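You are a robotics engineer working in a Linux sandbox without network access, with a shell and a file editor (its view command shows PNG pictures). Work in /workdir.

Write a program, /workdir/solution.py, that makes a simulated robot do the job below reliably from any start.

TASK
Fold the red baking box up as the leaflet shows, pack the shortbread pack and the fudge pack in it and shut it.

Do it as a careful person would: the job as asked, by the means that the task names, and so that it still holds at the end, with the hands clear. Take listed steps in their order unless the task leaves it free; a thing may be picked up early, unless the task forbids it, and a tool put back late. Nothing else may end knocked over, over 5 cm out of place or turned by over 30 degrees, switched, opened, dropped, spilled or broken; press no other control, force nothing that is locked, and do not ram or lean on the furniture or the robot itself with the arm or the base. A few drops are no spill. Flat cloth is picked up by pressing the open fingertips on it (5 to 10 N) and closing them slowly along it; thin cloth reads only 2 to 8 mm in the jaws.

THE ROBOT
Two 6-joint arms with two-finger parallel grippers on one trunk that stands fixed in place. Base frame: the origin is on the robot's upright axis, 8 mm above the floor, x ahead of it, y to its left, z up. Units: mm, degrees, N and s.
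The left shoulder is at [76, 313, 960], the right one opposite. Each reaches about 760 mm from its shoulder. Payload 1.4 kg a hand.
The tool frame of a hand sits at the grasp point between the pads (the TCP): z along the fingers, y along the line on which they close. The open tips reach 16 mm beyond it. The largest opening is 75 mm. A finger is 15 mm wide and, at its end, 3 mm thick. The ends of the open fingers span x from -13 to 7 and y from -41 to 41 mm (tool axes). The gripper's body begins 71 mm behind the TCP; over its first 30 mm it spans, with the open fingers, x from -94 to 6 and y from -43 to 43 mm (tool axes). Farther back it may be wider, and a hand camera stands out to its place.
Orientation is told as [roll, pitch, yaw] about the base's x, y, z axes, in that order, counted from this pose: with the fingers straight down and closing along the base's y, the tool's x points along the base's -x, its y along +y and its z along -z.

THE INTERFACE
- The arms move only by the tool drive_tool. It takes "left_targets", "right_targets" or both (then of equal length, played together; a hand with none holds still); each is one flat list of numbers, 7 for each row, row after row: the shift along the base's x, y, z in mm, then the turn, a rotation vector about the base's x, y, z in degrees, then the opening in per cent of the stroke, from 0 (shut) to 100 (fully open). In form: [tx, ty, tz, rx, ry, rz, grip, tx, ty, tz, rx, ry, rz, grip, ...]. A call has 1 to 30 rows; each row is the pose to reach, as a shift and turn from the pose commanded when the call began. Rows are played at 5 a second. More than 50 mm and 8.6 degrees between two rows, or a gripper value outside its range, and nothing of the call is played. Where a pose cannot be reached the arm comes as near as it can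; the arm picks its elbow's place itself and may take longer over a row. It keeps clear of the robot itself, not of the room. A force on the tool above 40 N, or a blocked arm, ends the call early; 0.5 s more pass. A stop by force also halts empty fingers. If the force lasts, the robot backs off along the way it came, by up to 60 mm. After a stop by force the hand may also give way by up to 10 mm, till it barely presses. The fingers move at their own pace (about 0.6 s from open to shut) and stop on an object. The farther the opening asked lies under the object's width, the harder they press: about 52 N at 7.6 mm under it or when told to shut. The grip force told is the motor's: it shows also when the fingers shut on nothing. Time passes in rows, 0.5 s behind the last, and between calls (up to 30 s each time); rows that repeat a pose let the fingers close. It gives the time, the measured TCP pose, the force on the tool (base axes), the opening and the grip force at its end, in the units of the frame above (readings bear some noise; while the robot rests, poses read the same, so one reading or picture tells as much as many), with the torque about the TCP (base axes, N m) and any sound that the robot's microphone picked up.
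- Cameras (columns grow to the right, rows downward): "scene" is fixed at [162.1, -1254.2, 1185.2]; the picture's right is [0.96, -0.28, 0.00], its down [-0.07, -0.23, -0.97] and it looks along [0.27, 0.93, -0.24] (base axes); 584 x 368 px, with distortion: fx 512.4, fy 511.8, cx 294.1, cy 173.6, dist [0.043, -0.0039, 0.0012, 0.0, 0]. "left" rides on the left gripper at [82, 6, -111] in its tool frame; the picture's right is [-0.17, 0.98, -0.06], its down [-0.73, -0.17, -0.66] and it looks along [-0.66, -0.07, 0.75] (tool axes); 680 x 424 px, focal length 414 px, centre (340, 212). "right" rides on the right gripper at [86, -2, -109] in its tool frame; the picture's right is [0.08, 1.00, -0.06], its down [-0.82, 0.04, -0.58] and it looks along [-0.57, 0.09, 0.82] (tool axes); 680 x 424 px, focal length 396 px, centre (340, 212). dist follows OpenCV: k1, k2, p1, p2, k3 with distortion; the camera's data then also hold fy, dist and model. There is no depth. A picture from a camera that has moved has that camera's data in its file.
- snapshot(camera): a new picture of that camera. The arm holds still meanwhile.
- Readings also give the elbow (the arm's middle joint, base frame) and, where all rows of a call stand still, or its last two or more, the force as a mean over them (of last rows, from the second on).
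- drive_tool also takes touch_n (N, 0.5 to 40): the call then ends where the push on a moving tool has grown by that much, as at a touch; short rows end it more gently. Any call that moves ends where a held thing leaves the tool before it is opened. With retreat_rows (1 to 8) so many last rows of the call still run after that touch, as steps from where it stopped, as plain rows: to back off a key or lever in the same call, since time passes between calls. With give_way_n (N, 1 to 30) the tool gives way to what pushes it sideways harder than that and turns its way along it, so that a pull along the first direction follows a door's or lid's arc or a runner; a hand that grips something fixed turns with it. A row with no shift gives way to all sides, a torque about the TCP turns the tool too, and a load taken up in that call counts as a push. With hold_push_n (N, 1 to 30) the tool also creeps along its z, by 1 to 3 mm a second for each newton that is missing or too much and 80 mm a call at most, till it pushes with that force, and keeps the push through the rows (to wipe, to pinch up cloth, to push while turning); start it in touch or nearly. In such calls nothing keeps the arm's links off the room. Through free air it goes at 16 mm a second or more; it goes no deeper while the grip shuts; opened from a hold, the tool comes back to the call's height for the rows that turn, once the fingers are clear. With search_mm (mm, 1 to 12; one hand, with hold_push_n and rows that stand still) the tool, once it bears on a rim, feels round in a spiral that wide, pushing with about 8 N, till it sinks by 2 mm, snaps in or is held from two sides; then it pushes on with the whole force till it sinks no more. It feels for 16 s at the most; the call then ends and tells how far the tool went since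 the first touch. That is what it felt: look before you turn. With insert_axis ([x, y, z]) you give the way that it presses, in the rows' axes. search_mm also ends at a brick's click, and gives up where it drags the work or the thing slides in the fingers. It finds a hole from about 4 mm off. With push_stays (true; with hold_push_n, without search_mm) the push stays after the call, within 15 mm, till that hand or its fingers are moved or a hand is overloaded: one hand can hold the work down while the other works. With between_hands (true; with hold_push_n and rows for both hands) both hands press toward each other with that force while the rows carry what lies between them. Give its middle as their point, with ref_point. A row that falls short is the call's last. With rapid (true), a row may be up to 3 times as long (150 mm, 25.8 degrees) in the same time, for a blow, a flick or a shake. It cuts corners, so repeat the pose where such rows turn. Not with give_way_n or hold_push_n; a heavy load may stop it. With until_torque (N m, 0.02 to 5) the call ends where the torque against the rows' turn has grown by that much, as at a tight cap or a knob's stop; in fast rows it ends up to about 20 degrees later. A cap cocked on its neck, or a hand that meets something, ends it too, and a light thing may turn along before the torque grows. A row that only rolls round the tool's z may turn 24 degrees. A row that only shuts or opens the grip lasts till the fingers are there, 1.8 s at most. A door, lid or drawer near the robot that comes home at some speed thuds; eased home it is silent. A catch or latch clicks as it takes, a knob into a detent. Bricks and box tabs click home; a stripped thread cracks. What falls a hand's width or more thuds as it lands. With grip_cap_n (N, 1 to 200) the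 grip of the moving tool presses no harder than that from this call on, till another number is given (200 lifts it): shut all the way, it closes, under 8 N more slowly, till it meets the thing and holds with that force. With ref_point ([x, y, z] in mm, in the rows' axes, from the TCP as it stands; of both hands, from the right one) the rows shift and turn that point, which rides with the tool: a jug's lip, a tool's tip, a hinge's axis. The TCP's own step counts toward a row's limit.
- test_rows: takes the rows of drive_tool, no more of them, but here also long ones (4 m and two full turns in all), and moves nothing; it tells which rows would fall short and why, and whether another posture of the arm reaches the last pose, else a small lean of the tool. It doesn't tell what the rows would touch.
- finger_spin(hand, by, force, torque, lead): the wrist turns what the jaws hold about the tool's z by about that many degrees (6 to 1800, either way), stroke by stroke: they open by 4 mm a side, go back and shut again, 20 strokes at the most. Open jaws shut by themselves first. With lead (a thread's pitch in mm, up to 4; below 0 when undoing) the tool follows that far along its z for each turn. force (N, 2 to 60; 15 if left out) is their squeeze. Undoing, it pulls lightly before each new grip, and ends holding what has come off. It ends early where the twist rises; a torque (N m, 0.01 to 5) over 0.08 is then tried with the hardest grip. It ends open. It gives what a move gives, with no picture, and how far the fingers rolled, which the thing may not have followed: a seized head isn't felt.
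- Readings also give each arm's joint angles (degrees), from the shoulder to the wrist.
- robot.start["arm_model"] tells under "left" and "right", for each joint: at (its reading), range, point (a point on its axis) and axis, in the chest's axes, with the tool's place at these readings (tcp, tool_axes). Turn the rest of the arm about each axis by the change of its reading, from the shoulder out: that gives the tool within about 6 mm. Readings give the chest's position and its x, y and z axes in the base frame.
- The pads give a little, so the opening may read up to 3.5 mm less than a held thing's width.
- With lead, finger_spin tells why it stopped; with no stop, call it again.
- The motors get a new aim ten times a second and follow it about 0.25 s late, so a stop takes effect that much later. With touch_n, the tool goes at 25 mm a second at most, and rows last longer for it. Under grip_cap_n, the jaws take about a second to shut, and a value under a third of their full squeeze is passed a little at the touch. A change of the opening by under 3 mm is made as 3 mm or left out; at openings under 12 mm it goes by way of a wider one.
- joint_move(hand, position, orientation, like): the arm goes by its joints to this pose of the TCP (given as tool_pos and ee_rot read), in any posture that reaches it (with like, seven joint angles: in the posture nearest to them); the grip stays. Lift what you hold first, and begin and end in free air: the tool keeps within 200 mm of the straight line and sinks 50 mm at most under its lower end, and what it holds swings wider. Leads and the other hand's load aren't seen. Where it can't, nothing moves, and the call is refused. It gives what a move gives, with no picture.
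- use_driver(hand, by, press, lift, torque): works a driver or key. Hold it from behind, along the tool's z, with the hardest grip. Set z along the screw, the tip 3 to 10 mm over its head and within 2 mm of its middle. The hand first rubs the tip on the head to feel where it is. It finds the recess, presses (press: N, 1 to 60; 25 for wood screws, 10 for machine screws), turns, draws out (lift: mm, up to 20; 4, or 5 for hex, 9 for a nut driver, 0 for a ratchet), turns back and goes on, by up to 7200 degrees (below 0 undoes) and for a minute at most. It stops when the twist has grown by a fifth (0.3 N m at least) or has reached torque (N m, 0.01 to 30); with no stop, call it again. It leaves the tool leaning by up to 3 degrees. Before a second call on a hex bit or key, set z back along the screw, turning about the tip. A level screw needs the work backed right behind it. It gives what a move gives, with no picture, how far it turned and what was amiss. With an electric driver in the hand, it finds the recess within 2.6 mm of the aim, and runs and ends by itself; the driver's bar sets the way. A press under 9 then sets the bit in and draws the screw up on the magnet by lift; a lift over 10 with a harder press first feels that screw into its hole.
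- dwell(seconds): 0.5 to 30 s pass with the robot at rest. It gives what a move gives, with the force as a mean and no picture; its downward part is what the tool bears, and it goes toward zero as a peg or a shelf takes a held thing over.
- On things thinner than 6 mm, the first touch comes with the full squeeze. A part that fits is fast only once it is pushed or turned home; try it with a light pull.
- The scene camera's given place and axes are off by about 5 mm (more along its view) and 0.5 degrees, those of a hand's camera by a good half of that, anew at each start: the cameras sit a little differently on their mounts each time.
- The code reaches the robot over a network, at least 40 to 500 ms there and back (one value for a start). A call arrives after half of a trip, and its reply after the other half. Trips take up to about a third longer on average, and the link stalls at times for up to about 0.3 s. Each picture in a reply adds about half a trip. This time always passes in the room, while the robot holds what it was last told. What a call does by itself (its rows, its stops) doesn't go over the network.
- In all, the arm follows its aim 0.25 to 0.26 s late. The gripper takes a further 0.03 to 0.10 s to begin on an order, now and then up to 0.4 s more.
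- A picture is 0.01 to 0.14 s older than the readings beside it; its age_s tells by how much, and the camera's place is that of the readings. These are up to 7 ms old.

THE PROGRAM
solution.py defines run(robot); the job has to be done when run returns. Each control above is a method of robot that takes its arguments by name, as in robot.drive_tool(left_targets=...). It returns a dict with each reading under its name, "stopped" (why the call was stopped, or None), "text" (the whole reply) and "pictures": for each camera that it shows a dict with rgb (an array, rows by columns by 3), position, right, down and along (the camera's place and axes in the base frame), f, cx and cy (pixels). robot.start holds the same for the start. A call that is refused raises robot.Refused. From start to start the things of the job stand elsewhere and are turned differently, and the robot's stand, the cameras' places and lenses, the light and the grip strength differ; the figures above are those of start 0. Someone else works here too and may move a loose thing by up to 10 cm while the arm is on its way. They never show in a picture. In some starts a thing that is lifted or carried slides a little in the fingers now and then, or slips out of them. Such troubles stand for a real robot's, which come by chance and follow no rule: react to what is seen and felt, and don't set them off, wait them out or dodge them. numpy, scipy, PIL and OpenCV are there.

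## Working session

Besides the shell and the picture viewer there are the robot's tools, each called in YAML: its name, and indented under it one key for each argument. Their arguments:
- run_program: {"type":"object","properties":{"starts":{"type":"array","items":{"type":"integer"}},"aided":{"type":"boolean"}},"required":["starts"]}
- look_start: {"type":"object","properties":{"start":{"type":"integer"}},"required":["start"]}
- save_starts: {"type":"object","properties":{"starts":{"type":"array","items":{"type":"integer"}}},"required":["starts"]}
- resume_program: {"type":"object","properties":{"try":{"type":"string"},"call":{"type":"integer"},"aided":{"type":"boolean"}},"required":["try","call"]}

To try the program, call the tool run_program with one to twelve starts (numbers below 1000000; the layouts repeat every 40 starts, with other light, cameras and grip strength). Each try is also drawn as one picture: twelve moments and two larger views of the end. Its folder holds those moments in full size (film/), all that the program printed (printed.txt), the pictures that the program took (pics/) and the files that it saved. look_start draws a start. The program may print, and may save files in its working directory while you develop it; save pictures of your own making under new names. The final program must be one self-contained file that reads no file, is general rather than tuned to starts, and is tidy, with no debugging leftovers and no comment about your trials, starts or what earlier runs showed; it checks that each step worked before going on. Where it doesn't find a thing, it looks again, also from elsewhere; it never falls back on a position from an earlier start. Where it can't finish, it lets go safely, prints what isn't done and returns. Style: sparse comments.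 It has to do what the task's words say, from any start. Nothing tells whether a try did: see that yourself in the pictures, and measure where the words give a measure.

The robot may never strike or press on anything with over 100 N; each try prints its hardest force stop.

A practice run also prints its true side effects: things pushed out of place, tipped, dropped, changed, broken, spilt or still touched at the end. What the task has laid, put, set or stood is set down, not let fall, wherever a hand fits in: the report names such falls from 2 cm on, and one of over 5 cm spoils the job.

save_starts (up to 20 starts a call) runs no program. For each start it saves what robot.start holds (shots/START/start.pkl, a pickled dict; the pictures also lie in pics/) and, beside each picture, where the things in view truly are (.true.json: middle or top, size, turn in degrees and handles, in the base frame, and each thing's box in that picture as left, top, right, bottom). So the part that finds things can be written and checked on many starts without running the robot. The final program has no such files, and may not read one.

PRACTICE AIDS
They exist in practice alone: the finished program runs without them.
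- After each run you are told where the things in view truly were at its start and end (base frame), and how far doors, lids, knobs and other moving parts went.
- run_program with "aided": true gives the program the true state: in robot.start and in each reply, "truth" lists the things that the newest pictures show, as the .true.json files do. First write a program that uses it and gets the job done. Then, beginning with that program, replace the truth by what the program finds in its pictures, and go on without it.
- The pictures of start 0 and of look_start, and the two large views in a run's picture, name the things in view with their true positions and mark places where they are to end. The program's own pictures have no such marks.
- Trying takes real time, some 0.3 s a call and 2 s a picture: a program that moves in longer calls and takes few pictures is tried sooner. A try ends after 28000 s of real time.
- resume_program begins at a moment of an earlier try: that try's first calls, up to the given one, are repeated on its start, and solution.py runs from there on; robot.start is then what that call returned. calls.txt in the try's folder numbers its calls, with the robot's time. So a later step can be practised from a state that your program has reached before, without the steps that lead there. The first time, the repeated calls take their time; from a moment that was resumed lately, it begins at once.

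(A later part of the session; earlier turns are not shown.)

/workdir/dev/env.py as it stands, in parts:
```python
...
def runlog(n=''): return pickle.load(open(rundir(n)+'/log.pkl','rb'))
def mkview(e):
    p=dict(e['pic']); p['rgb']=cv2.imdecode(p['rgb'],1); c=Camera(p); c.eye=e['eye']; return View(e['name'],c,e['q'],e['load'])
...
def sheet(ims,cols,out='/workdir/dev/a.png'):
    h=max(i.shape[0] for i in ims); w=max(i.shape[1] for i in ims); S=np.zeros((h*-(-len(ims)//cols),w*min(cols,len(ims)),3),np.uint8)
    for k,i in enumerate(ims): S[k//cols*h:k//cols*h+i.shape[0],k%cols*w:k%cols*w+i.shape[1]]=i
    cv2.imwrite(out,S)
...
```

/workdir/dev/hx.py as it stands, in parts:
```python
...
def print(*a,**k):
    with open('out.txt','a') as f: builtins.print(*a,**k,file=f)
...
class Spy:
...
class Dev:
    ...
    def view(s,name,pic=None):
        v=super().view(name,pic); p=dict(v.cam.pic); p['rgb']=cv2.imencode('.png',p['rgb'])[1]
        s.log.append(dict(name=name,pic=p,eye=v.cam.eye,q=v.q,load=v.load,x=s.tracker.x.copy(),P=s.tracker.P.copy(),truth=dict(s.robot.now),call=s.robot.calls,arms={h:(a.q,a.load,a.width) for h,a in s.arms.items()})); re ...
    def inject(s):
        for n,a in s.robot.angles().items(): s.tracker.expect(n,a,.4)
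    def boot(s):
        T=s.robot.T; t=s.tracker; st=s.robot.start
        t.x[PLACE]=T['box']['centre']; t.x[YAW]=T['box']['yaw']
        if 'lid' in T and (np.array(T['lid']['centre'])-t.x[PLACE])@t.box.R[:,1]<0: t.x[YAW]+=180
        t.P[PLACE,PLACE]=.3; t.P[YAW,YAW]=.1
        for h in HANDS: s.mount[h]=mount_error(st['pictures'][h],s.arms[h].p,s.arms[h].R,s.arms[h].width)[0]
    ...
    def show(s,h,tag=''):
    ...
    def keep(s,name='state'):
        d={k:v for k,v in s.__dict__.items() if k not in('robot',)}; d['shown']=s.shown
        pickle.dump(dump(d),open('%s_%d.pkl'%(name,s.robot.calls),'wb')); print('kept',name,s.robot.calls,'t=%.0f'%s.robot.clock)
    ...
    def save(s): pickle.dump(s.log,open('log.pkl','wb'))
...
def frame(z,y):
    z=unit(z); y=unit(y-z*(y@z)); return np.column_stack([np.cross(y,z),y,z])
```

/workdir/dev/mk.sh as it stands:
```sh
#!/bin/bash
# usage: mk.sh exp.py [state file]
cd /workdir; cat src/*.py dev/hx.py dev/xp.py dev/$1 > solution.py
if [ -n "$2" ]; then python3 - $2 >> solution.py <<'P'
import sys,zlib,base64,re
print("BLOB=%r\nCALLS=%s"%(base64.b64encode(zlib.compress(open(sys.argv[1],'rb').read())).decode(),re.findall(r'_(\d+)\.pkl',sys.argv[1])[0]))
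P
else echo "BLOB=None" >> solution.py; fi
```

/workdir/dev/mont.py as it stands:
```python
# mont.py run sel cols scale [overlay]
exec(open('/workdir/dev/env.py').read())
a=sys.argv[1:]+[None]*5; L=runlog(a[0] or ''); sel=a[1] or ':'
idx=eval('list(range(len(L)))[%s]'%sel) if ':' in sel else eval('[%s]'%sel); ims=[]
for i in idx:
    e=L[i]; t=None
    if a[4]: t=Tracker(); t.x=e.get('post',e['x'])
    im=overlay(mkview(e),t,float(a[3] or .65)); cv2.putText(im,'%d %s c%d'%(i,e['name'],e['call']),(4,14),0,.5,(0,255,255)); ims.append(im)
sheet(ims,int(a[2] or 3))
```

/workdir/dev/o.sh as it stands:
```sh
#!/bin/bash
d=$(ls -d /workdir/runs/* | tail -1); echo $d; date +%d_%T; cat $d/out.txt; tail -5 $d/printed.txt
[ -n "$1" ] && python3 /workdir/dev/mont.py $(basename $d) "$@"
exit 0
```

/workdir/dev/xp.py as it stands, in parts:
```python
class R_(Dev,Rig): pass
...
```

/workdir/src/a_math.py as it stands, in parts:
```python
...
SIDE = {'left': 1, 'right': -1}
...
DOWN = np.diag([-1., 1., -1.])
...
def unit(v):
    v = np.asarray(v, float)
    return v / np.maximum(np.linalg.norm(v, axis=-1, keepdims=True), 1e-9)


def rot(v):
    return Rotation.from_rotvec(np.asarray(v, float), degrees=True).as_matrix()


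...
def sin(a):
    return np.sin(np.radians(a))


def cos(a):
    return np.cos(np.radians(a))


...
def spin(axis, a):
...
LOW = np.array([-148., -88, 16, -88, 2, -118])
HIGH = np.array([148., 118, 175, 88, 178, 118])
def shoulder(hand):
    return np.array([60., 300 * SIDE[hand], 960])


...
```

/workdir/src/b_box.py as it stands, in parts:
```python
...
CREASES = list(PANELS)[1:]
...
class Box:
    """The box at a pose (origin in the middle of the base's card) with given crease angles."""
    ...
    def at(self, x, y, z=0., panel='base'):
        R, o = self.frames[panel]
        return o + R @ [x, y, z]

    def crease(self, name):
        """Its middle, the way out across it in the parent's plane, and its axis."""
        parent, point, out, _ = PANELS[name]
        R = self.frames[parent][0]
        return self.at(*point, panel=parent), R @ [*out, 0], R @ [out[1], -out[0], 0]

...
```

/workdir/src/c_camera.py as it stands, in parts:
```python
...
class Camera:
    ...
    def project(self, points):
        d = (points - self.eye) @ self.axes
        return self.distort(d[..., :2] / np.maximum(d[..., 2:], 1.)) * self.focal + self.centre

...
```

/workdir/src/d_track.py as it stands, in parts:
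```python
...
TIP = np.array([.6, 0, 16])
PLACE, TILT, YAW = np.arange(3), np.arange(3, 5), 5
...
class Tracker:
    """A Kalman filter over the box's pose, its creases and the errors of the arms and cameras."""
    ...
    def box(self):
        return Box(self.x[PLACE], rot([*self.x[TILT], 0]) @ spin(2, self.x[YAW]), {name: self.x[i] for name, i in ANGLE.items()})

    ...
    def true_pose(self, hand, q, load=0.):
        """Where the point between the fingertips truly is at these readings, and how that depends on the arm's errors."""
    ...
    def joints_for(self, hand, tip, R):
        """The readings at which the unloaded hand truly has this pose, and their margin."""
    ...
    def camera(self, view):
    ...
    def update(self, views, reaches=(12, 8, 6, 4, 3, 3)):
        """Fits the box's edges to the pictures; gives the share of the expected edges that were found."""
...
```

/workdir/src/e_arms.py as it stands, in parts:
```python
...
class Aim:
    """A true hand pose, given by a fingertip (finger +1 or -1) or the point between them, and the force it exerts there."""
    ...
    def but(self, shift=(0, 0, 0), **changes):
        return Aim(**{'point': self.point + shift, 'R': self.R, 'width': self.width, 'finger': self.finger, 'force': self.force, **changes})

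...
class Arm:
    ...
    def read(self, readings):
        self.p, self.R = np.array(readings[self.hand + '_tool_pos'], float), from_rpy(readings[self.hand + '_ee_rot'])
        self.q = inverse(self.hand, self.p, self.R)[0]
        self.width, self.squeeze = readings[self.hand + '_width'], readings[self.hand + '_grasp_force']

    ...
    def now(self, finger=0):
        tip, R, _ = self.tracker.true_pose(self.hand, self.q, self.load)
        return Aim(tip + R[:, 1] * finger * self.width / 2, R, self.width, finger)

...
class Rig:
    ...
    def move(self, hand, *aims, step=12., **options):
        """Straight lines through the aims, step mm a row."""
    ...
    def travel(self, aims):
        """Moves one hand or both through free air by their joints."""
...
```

View /workdir/dev/a.png

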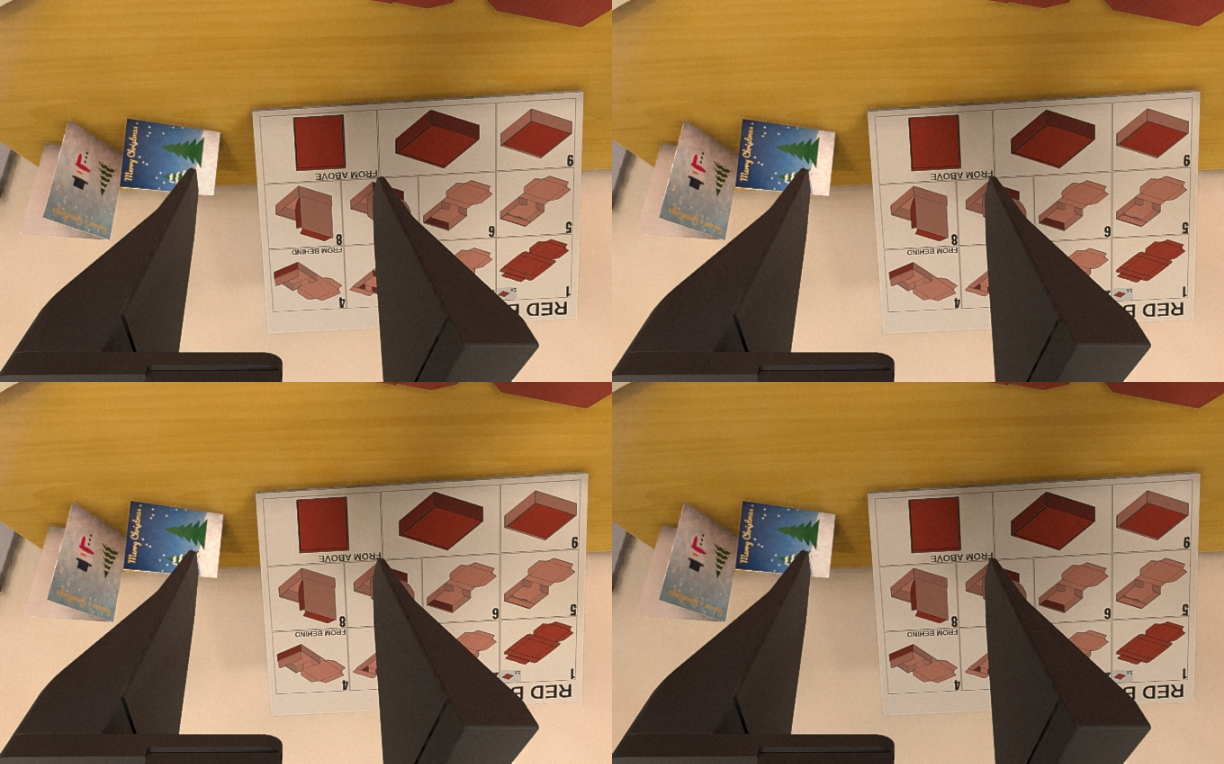

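```bash
cd /workdir/dev; cat > x3.py <<'E'
def run(robot):
    g=R_(Spy(robot)); g.boot()
    try:
        Rl=frame(np.array([0.3,-sin(45),-cos(45)]),X)
        if Rl[2,0]>0: Rl=Rl@spin(2,180)
        g.travel({'left':Aim([330,90,930],Rl,75),'right':Aim([400,-90,900],frame(-Z,Y)@spin(2,20),75)})
        g.view('left')
        for a in (-70,-25):
            g.travel({'right':Aim([400,-90,900],frame(-Z,Y)@spin(2,a),75)}); g.view('left')
        g.travel({'right':Aim([400,-90,830],frame(-Z,Y)@spin(2,20),0)}); g.view('left')
        g.travel({'right':Aim([400,-90,830],frame(-Z,Y)@spin(2,-70),0)}); g.view('left')
        g.travel({'right':Aim([300,-700,900],frame(-Z,Y),0)}); g.view('scene')
    finally: g.save()
E
./mk.sh x3.py; python3 dry.py 11
```

```text
 limit 14 right [-48.  58.  34.  87.  91. -53.] 0.5
calls 15 rows 109
```

run_program:
  starts: [11]
  aided: true

```text
start 11: the program ran to its end; ended at 24 s after 15 calls; force stops 0; side effects: none; picture: runs/036_start11/film.png
truly, at the start (base frame, mm): red baking box middle [349.0, -44.0, 743.0], turned 1.0 degrees; shortbread pack middle [352.0, -476.0, 751.0], turned 47.0 degrees; red baking box inside top [349.0, -42.0, 744.0], turned 1.0 degrees; fudge pack middle [570.0, 185.0, 751.0], turned 167.0 degrees; red baking box inner wall middle [352.0, -214.0, 743.0], turned to 0.0 degrees (shut 90.0, open 0.0); red baking box wall top middle [351.0, -187.0, 743.0], turned to -0.0 degrees (shut 90.0, open 0.0); red baking box front wall middle [351.0, -160.0, 743.0], turned to -0.0 degrees (shut 90.0, open 0.0); red baking box left front ear middle [241.0, -163.0, 743.0], turned to -0.0 degrees (shut 90.0, open 0.0); red baking box lid flap middle [343.0, 288.0, 743.0], turned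 to 0.0 degrees (shut 90.0, open 0.0); red baking box right front ear middle [462.0, -160.0, 743.0], turned to -0.0 degrees (shut 90.0, open 0.0); red baking box left side middle [238.0, -46.0, 743.0], turned to 0.0 degrees (shut 90.0, open 0.0); red baking box left lid wing middle [244.0, 184.0, 743.0], turned to 0.0 degrees (shut 90.0, open 0.0); red baking box lid middle [345.0, 182.0, 743.0], turned to 0.0 degrees (shut 90.0, open 0.0); red baking box right side middle [460.0, -42.0, 743.0], turned to 0.0 degrees (shut 90.0, open 0.0); red baking box right lid wing middle [446.0, 187.0, 743.0], turned to 0.0 degrees (shut 90.0, open 0.0); leaflet middle [650.0, -171.0, 874.0], turned -89.0 degrees
truly, at the end (base frame, mm): red baking box middle [349.0, -44.0, 743.0], turned 1.0 degrees; shortbread pack middle [352.0, -476.0, 751.0], turned 47.0 degrees; red baking box inside top [349.0, -42.0, 744.0], turned 1.0 degrees; fudge pack middle [570.0, 185.0, 751.0], turned 167.0 degrees; red baking box back wall middle [347.0, 72.0, 743.0], turned to -0.0 degrees (shut 90.0, open 0.0); red baking box lid middle [345.0, 182.0, 743.0], turned to 0.0 degrees (shut 90.0, open 0.0); red baking box left back ear middle [237.0, 69.0, 743.0], turned to 0.0 degrees (shut 90.0, open 0.0); red baking box left lid wing middle [244.0, 184.0, 743.0], turned to 0.0 degrees (shut 90.0, open 0.0); red baking box right back ear middle [457.0, 73.0, 743.0], turned to 0.0 degrees (shut 90.0, open 0.0); red baking box right lid wing middle [446.0, 187.0, 743.0], turned to 0.0 degrees (shut 90.0, open 0.0); red baking box left side middle [238.0, -46.0, 743.0], turned to 0.0 degrees (shut 90.0, open 0.0); red baking box lid flap middle [343.0, 288.0, 743.0], turned to 0.0 degrees (shut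 90.0, open 0.0); red baking box right side middle [460.0, -42.0, 743.0], turned to 0.0 degrees (shut 90.0, open 0.0); red baking box front wall middle [351.0, -160.0, 743.0], turned to -0.0 degrees (shut 90.0, open 0.0); red baking box left front ear middle [241.0, -163.0, 743.0], turned to -0.0 degrees (shut 90.0, open 0.0); red baking box wall top middle [351.0, -187.0, 743.0], turned to -0.0 degrees (shut 90.0, open 0.0)
truly, parts that move: red baking box inner wall turns from 90 (shut) to 0 (open) degrees: 0 at the start, 0 to 0 on the way, 0 at the end; red baking box wall top turns from 90 (shut) to 0 (open) degrees: -0 at the start, -0 to -0 on the way, -0 at the end; red baking box front wall turns from 90 (shut) to 0 (open) degrees: -0 at the start, -0 to -0 on the way, -0 at the end; red baking box left front ear turns from 90 (shut) to 0 (open) degrees: -0 at the start, -0 to -0 on the way, -0 at the end; red baking box lid flap turns from 90 (shut) to 0 (open) degrees: 0 at the start, 0 to 0 on the way, 0 at the end; red baking box right front ear turns from 90 (shut) to 0 (open) degrees: -0 at the start, -0 to -0 on the way, -0 at the end; red baking box left side turns from 90 (shut) to 0 (open) degrees: 0 at the start, 0 to 0 on the way, 0 at the end; red baking box left lid wing turns from 90 (shut) to 0 (open) degrees: 0 at the start, 0 to 0 on the way, 0 at the end
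```

```bash
cd /workdir/dev; ./o.sh 0:6 2 .9
```

```text
/workdir/runs/036_start11
04_13:47:56cat: /workdir/runs/036_start11/out.txt: No such file or directory
```

View /workdir/dev/a.png

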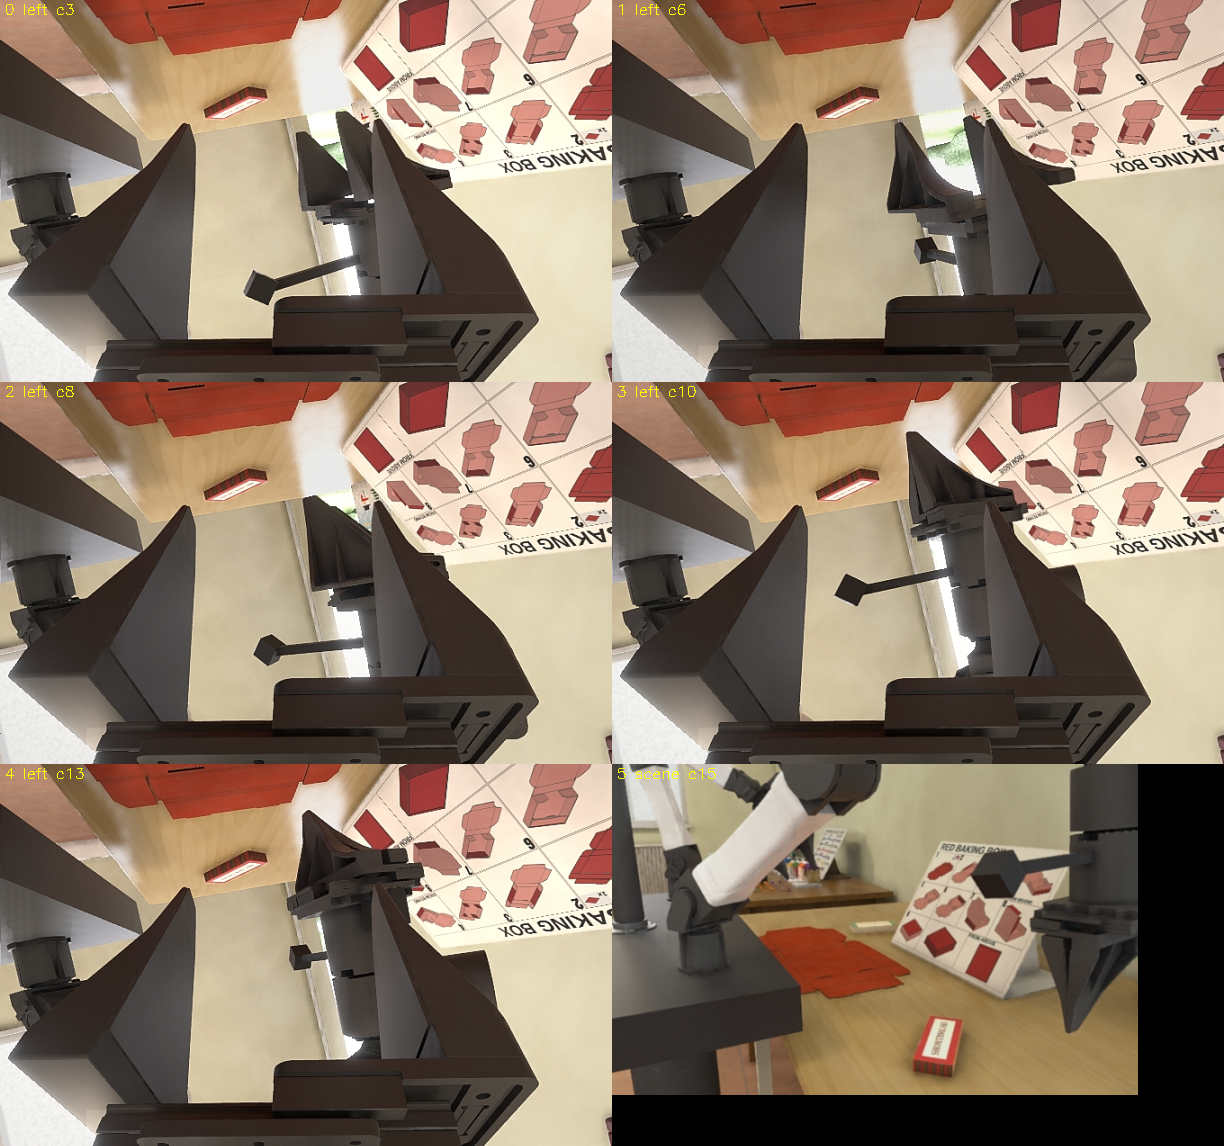

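```bash
cd /workdir/dev; cat > t.py <<'E'
exec(open('/workdir/dev/env.py').read())
L=runlog(); ims=[]
for i,plane in ((3,'xz'),(2,'xz'),(4,'yz'),(5,'xz')):
    e=L[i]; v=mkview(e); t=Tracker(); t.x=e['x']; cam=t.camera(v)[0]
    q,load,w=e['arms']['right']; tip,R,_=t.true_pose('right',q); p=tip-R@TIP
    a,z=np.meshgrid(np.arange(-130,130,.4),np.arange(-170,50,.4))
    s=np.sign((cam.eye-p)@R[:,1])
    P=np.stack([a,0*a+s*w/2,z],-1) if plane=='xz' else np.stack([0*a+6,a,z],-1)
    uv=cam.project(P@R.T+p).astype(np.float32); im=cv2.remap(v.cam.pic['rgb'][:,:,::-1],uv[...,0],uv[...,1],cv2.INTER_CUBIC)
    im=(255*(im/255.)**.55).astype(np.uint8); print(((cam.eye-p)@R).round())
    for k in range(-120,130,20): x=int((k+130)/.4); im[:,x]=im[:,x]//2+(0,100,0); cv2.putText(im,str(k),(x,12),0,.35,(255,0,0))
    for k in range(-160,50,20): y=int((k+170)/.4); im[y]=im[y]//2+(0,100,0); cv2.putText(im,str(k),(2,y),0,.35,(255,0,0))
    ims.append(im)
sheet(ims,2)
E
python3 t.py
```

```text
[ 197.  272. -114.]
[-50. 331. -46.]
[-270.  198. -118.]
[ 284. -238. -143.]
```

View /workdir/dev/a.png

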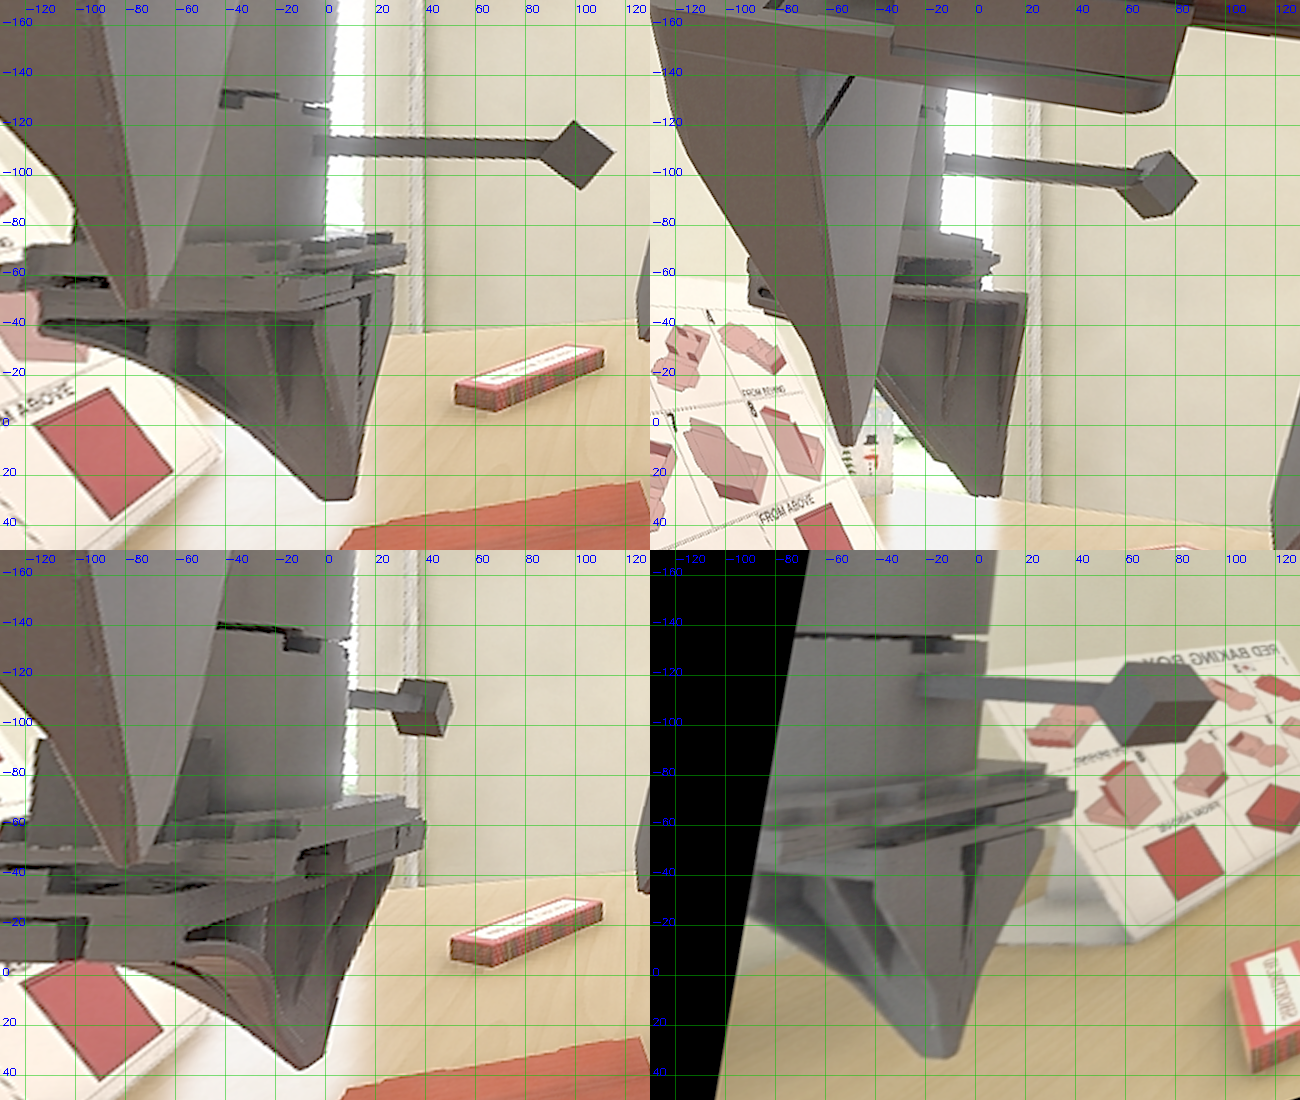

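```bash
cd /workdir/dev; cat > t.py <<'E'
exec(open('/workdir/dev/env.py').read())
t=Tracker()
for cx in (350,390,435):
  b=Box([cx,0,740],np.eye(3),dict.fromkeys(CREASES,0))
  for name,h,al in (('left side','right',-50),('right side','right',-50),('left wing','left',0),('right wing','left',0),('flap','left',0),('inner','right',0)):
    c,u,ax=b.crease(name); out=''
    for f in (1,-1):
      for lean in (0,12,24):
        sh=shoulder(h)-c; d=ax*np.sign(sh@ax); m=[]
        for roll in (-3,14,28):
            R=rot(ax*roll)@rot(np.cross(Z,d)*lean)@frame(-Z,f*u)
            a=Aim(c+al*Y-u*20,R,70,-f); q,g=t.joints_for(h,a.tip,R); m.append((g,np.minimum(q-LOW,HIGH-q).argmin()+1))
        out+=' %s%2d:%4.0f(j%d)'%('cam_in ' if R[:,0]@d>0 else 'cam_out',lean,*min(m))
    print(cx,name.ljust(11),out)
E
python3 t.py
```

```text
350 left side    cam_in  0:  26(j4) cam_in 12:  38(j4) cam_in 24:  36(j3) cam_out 0: -21(j6) cam_out12: -16(j6) cam_out24: -11(j6)
350 right side   cam_out 0:  -3(j6) cam_out12:   3(j6) cam_out24:   7(j6) cam_in  0:  27(j4) cam_in 12:  41(j4) cam_in 24:  52(j4)
350 left wing    cam_out 0:  18(j3) cam_out12:  18(j3) cam_out24:  22(j3) cam_in  0:  25(j3) cam_in 12:  20(j3) cam_in 24:  18(j3)
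350 right wing   cam_in  0:  43(j3) cam_in 12:  38(j6) cam_in 24:  32(j6) cam_out 0:  25(j6) cam_out12:  31(j6) cam_out24:  37(j6)
350 flap         cam_in  0:  53(j4) cam_in 12:  43(j3) cam_in 24:  29(j3) cam_out 0: -58(j6) cam_out12: -61(j6) cam_out24: -59(j6)
350 inner        cam_out 0: -34(j6) cam_out12: -30(j6) cam_out24: -27(j6) cam_in  0:  30(j4) cam_in 12:  44(j4) cam_in 24:  37(j3)
390 left side    cam_in  0:  19(j4) cam_in 12:  30(j4) cam_in 24:  42(j4) cam_out 0: -15(j6) cam_out12: -10(j6) cam_out24:  -6(j6)
390 right side   cam_out 0:  -0(j6) cam_out12:   5(j6) cam_out24:   9(j6) cam_in  0:   6(j3) cam_in 12:  31(j4) cam_in 24:  43(j4)
390 left wing    cam_out 0:  24(j6) cam_out12:  28(j3) cam_out24:  31(j3) cam_in  0:  29(j4) cam_in 12:  29(j3) cam_in 24:  27(j3)
390 right wing   cam_in  0:  38(j4) cam_in 12:  37(j6) cam_in 24:  32(j6) cam_out 0:  26(j6) cam_out12:  31(j6) cam_out24:  36(j6)
390 flap         cam_in  0:  48(j4) cam_in 12:  54(j3) cam_in 24:  39(j3) cam_out 0: -58(j6) cam_out12: -62(j6) cam_out24: -62(j6)
390 inner        cam_out 0: -38(j6) cam_out12: -34(j6) cam_out24: -32(j6) cam_in  0:  25(j4) cam_in 12:  42(j4) cam_in 24:  46(j3)
435 left side    cam_in  0:   9(j4) cam_in 12:  21(j4) cam_in 24:  33(j4) cam_out 0: -10(j6) cam_out12:  -5(j6) cam_out24:  -1(j6)
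435 right side   cam_out 0:   3(j6) cam_out12:   7(j6) cam_out24:  10(j6) cam_in  0: -18(j3) cam_in 12:  -5(j3) cam_in 24:  23(j3)
435 left wing    cam_out 0:  23(j4) cam_out12:  25(j4) cam_out24:  27(j4) cam_in  0:  22(j4) cam_in 12:  24(j4) cam_in 24:  25(j4)
435 right wing   cam_in  0:  28(j4) cam_in 12:  31(j4) cam_in 24:  31(j6) cam_out 0:  26(j6) cam_out12:  31(j6) cam_out24:  31(j4)
435 flap         cam_in  0:  41(j4) cam_in 12:  59(j5) cam_in 24:  51(j3) cam_out 0: -59(j6) cam_out12: -62(j6) cam_out24: -60(j6)
435 inner        cam_out 0: -41(j6) cam_out12: -38(j6) cam_out24: -36(j6) cam_in  0:  17(j4) cam_in 12:  37(j4) cam_in 24:  53(j5)
```

```bash
cd /workdir/dev; cat > xp.py <<'E'
class R_(Dev,Rig):
    def look(s,h,wide=False):
        v=s.view(h); s.inject(); t=s.tracker; T=s.robot.now.get('box')
        if T:
            for i,val,sp in ((0,T['centre'][0],.4),(1,T['centre'][1],.4),(YAW,t.x[YAW]+(T['yaw']-t.x[YAW]+90)%180-90,.35)):
                t.P[i]=t.P[:,i]=0; t.x[i]=val; t.P[i,i]=sp**2
        k=t.update([v],(60,60,40,30,20,12,8,6,4,3,3) if wide else (16,12,8,6,4,3,3)); s.log[-1]['post']=t.x.copy()
        if k<.8: print('look',h,'#%d'%(len(s.log)-1),'%.2f'%k)
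    def margin(s,h,*aims): return min(s.tracker.joints_for(h,a.tip,a.R)[1] for a in aims)
    def mv(s,h,tag,*aims,**k):
        ok=s.move(h,*aims,**k); s.show(h,tag); return ok
    def park(s,h):
        a=s.arms[h].now(); s.move(h,a.but(shift=Z*max(0,s.tracker.box.origin[2]+110-a.point[2])),step=25)
        s.travel({h:Aim([s.tracker.box.origin[0]-20,330*SIDE[h],900],DOWN@spin(2,45*SIDE[h]),75)})
def pick(g,h,pt,Rs): return max(Rs,key=lambda R:g.tracker.joints_for(h,pt,R)[1])
def tool(blade,lean=(0,0,0)):
    """blade: horizontal direction of the blade; lean: degrees and direction in which the top leans"""
    return rot(np.cross(Z,lean))@np.column_stack([-unit(blade),np.cross(Z,unit(blade)),-Z])
def hold(g,h,xy,R,press=22,z=90):
    A=lambda z,f=0:Aim(g.tracker.box.at(*xy,z),R,0,force=-f*Z)
    g.travel({h:A(z).but(width=75)}); g.look(h,True)
    g.move(h,A(z),A(15)); g.move(h,A(1.5),A(1.5,3),step=4); g.mv(h,'hold',A(1.5,press))
def pinch(g,h,name,L,along=0,cap=13,press=24,n=4):
    c,u,ax=g.tracker.box.crease(name); sg=np.sign((shoulder(h)-c)@ax); f=np.sign(tool(-ax*sg)[:,1]@u)
    def B(roll,w,bb,dz=0,press=0,push=0):
        c,u,ax=g.tracker.box.crease(name); d=ax*sg
        return Aim(c+along*d-u*bb+Z*(1.5+dz+5.5*sin(lean)),rot(ax*roll)@tool(-d,d*lean),w,-f,-press*Z-push*u)
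    for lean in (0,6,12,18,24):
        if g.margin(h,B(-3,75,20,60),B(27,75,20),B(-3,75,20))>10: break
    bb=64-L
    g.travel({h:B(-2.5,75,bb,80)}); g.look(h,True)
    for k in range(n):
        g.move(h,B(-2.5,75,bb,12)); g.look(h)
        g.mv(h,'land',B(-2.5,75,bb,10),B(-2.5,75,bb),B(-2.5,75,bb,0,6),B(-2.5,75,bb,0,press,3),step=4)
        w=bb*cos(27)+L*cos(108-27)+1.5
        g.mv(h,'squeeze',B(-2.5,60,bb,0,press,3).but(shift=u*(64-w)/2,width=w),grip_cap_n=cap)
        for r in (9,18,27):
            wn=g.arms[h].width; a=B(r,w,bb,0,press,3)
            if not g.mv(h,'roll%d'%r,a.but(shift=-a.R[:,1]*a.finger*(wn-w)/2),step=3): break
        done=g.arms[h].width<w+3
        g.move(h,B(r,75,bb,0,press/2),grip_cap_n=200); g.mv(h,'off',B(r,75,bb,12)); bb=70-L
        if done: break
    g.move(h,B(0,75,bb,12),B(0,75,bb,80),step=20); g.look(h)
E
cat > x1.py <<'E'
def run(robot):
    g=R_(Spy(robot)); g.boot()
    try:
        pinch(g,'right','right side',47.7,30); g.keep()
        pinch(g,'right','left side',47.7,30,cap=10); g.keep()
    except SystemExit: pass
    finally: g.save()
E
./mk.sh x1.py; python3 dry.py 11
```

```text
calls 27 rows 123
```

run_program:
  starts: [11,51]
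  aided: true

```text
start 11: the program ran to its end; ended at 118 s after 79 calls; force stops 2, the hardest at 45 N; side effects: none; picture: runs/037_start11/film.png
truly, at the start (base frame, mm): red baking box middle [349.0, -44.0, 743.0], turned 1.0 degrees; shortbread pack middle [352.0, -476.0, 751.0], turned 47.0 degrees; red baking box inside top [349.0, -42.0, 744.0], turned 1.0 degrees; fudge pack middle [570.0, 185.0, 751.0], turned 167.0 degrees; red baking box inner wall middle [352.0, -214.0, 743.0], turned to 0.0 degrees (shut 90.0, open 0.0); red baking box wall top middle [351.0, -187.0, 743.0], turned to -0.0 degrees (shut 90.0, open 0.0); red baking box front wall middle [351.0, -160.0, 743.0], turned to -0.0 degrees (shut 90.0, open 0.0); red baking box left front ear middle [241.0, -163.0, 743.0], turned to -0.0 degrees (shut 90.0, open 0.0); red baking box lid flap middle [343.0, 288.0, 743.0], turned to 0.0 degrees (shut 90.0, open 0.0); red baking box right front ear middle [462.0, -160.0, 743.0], turned to -0.0 degrees (shut 90.0, open 0.0); red baking box left side middle [238.0, -46.0, 743.0], turned to 0.0 degrees (shut 90.0, open 0.0); red baking box left lid wing middle [244.0, 184.0, 743.0], turned to 0.0 degrees (shut 90.0, open 0.0); red baking box lid middle [345.0, 182.0, 743.0], turned to 0.0 degrees (shut 90.0, open 0.0); red baking box right side middle [460.0, -42.0, 743.0], turned to 0.0 degrees (shut 90.0, open 0.0); red baking box right lid wing middle [446.0, 187.0, 743.0], turned to 0.0 degrees (shut 90.0, open 0.0); leaflet middle [650.0, -171.0, 874.0], turned -89.0 degrees
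truly, at the end (base frame, mm): red baking box middle [366.0, -37.0, 743.0], turned 2.0 degrees; shortbread pack middle [352.0, -476.0, 751.0], turned 47.0 degrees; red baking box inside top [366.0, -35.0, 745.0], turned 2.0 degrees; fudge pack middle [570.0, 185.0, 751.0], turned 167.0 degrees; red baking box left side middle [266.0, -41.0, 763.0], turned to 55.3 degrees (shut 90.0, open 0.0); red baking box left front ear middle [271.0, -158.0, 763.0], turned to 0.0 degrees (shut 90.0, open 0.0); red baking box front wall middle [371.0, -152.0, 743.0], turned to 0.3 degrees (shut 90.0, open 0.0); red baking box left back ear middle [261.0, 74.0, 763.0], turned to 0.0 degrees (shut 90.0, open 0.0); red baking box wall top middle [372.0, -180.0, 743.0], turned to -0.0 degrees (shut 90.0, open 0.0); red baking box back wall middle [361.0, 79.0, 743.0], turned to -0.0 degrees (shut 90.0, open 0.0); red baking box inner wall middle [373.0, -207.0, 743.0], turned to -0.0 degrees (shut 90.0, open 0.0); red baking box right side middle [467.0, -32.0, 762.0], turned to 52.0 degrees (shut 90.0, open 0.0); red baking box right front ear middle [472.0, -150.0, 762.0], turned to -0.0 degrees (shut 90.0, open 0.0); red baking box lid flap middle [351.0, 295.0, 743.0], turned to 0.0 degrees (shut 90.0, open 0.0); red baking box right back ear middle [462.0, 83.0, 762.0], turned to 0.0 degrees (shut 90.0, open 0.0); red baking box left lid wing middle [255.0, 188.0, 743.0], turned to 0.0 degrees (shut 90.0, open 0.0)
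truly, parts that move: red baking box inner wall turns from 90 (shut) to 0 (open) degrees: 0 at the start, 0 to 0 on the way, -0 at the end; red baking box wall top turns from 90 (shut) to 0 (open) degrees: -0 at the start, -0 to -0 on the way, -0 at the end; red baking box front wall turns from 90 (shut) to 0 (open) degrees: -0 at the start, -0 to 0.3 on the way, 0.3 at the end; red baking box left front ear turns from 90 (shut) to 0 (open) degrees: -0 at the start, -0 to -0 on the way, 0 at the end; red baking box lid flap turns from 90 (shut) to 0 (open) degrees: 0 at the start, 0 to 0 on the way, 0 at the end; red baking box right front ear turns from 90 (shut) to 0 (open) degrees: -0 at the start, -0 to -0 on the way, -0 at the end; red baking box left side turns from 90 (shut) to 0 (open) degrees: 0 at the start, -0.1 to 112.4 on the way, 55.3 at the end; red baking box left lid wing turns from 90 (shut) to 0 (open) degrees: 0 at the start, 0 to 0 on the way, 0 at the end

start 51: the program ran to its end; ended at 142 s after 81 calls; force stops 0; side effects: none; picture: runs/037_start51/film.png
truly, at the start (base frame, mm): red baking box middle [349.0, -44.0, 743.0], turned 1.0 degrees; shortbread pack middle [352.0, -476.0, 751.0], turned 47.0 degrees; red baking box inside top [349.0, -42.0, 744.0], turned 1.0 degrees; fudge pack middle [570.0, 185.0, 751.0], turned 167.0 degrees; red baking box inner wall middle [352.0, -214.0, 743.0], turned to 0.0 degrees (shut 90.0, open 0.0); red baking box wall top middle [351.0, -187.0, 743.0], turned to -0.0 degrees (shut 90.0, open 0.0); red baking box front wall middle [351.0, -160.0, 743.0], turned to -0.0 degrees (shut 90.0, open 0.0); red baking box left front ear middle [241.0, -163.0, 743.0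], turned to -0.0 degrees (shut 90.0, open 0.0); red baking box lid flap middle [343.0, 288.0, 743.0], turned to 0.0 degrees (shut 90.0, open 0.0); red baking box right front ear middle [462.0, -160.0, 743.0], turned to -0.0 degrees (shut 90.0, open 0.0); red baking box left side middle [238.0, -46.0, 743.0], turned to 0.0 degrees (shut 90.0, open 0.0); red baking box right side middle [460.0, -42.0, 743.0], turned to 0.0 degrees (shut 90.0, open 0.0); red baking box left lid wing middle [244.0, 184.0, 743.0], turned to 0.0 degrees (shut 90.0, open 0.0); red baking box lid middle [345.0, 182.0, 743.0], turned to 0.0 degrees (shut 90.0, open 0.0); leaflet middle [650.0, -171.0, 874.0], turned -89.0 degrees; red baking box right lid wing middle [446.0, 187.0, 743.0], turned to 0.0 degrees (shut 90.0, open 0.0)
truly, at the end (base frame, mm): red baking box middle [354.0, -43.0, 743.0], turned 1.0 degrees; shortbread pack middle [352.0, -476.0, 751.0], turned 47.0 degrees; red baking box inside top [354.0, -41.0, 745.0], turned 1.0 degrees; fudge pack middle [570.0, 185.0, 751.0], turned 167.0 degrees; red baking box left side middle [253.0, -46.0, 762.0], turned to 52.7 degrees (shut 90.0, open 0.0); red baking box left front ear middle [256.0, -163.0, 762.0], turned to 0.0 degrees (shut 90.0, open 0.0); red baking box front wall middle [357.0, -159.0, 743.0], turned to 0.1 degrees (shut 90.0, open 0.0); red baking box left back ear middle [250.0, 70.0, 762.0], turned to 0.0 degrees (shut 90.0, open 0.0); red baking box wall top middle [357.0, -186.0, 743.0], turned to -0.0 degrees (shut 90.0, open 0.0); red baking box inner wall middle [358.0, -213.0, 743.0], turned to -0.0 degrees (shut 90.0, open 0.0); red baking box back wall middle [351.0, 73.0, 743.0], turned to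 0.0 degrees (shut 90.0, open 0.0); red baking box right side middle [455.0, -41.0, 762.0], turned to 53.5 degrees (shut 90.0, open 0.0); red baking box right front ear middle [458.0, -158.0, 762.0], turned to 0.0 degrees (shut 90.0, open 0.0); red baking box lid flap middle [346.0, 289.0, 743.0], turned to 0.0 degrees (shut 90.0, open 0.0); red baking box right back ear middle [452.0, 74.0, 762.0], turned to 0.0 degrees (shut 90.0, open 0.0); red baking box left lid wing middle [248.0, 184.0, 743.0], turned to 0.0 degrees (shut 90.0, open 0.0)
truly, parts that move: red baking box inner wall turns from 90 (shut) to 0 (open) degrees: 0 at the start, 0 to 0 on the way, -0 at the end; red baking box wall top turns from 90 (shut) to 0 (open) degrees: -0 at the start, -0 to -0 on the way, -0 at the end; red baking box front wall turns from 90 (shut) to 0 (open) degrees: -0 at the start, -0 to 0.1 on the way, 0.1 at the end; red baking box left front ear turns from 90 (shut) to 0 (open) degrees: -0 at the start, -0 to -0 on the way, 0 at the end; red baking box lid flap turns from 90 (shut) to 0 (open) degrees: 0 at the start, 0 to 0 on the way, 0 at the end; red baking box right front ear turns from 90 (shut) to 0 (open) degrees: -0 at the start, -0 to -0 on the way, 0 at the end; red baking box left side turns from 90 (shut) to 0 (open) degrees: 0 at the start, 0 to 102.4 on the way, 52.7 at the end; red baking box right side turns from 90 (shut) to 0 (open) degrees: 0 at the start, 0 to 105.9 on the way, 53.5 at the end
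```

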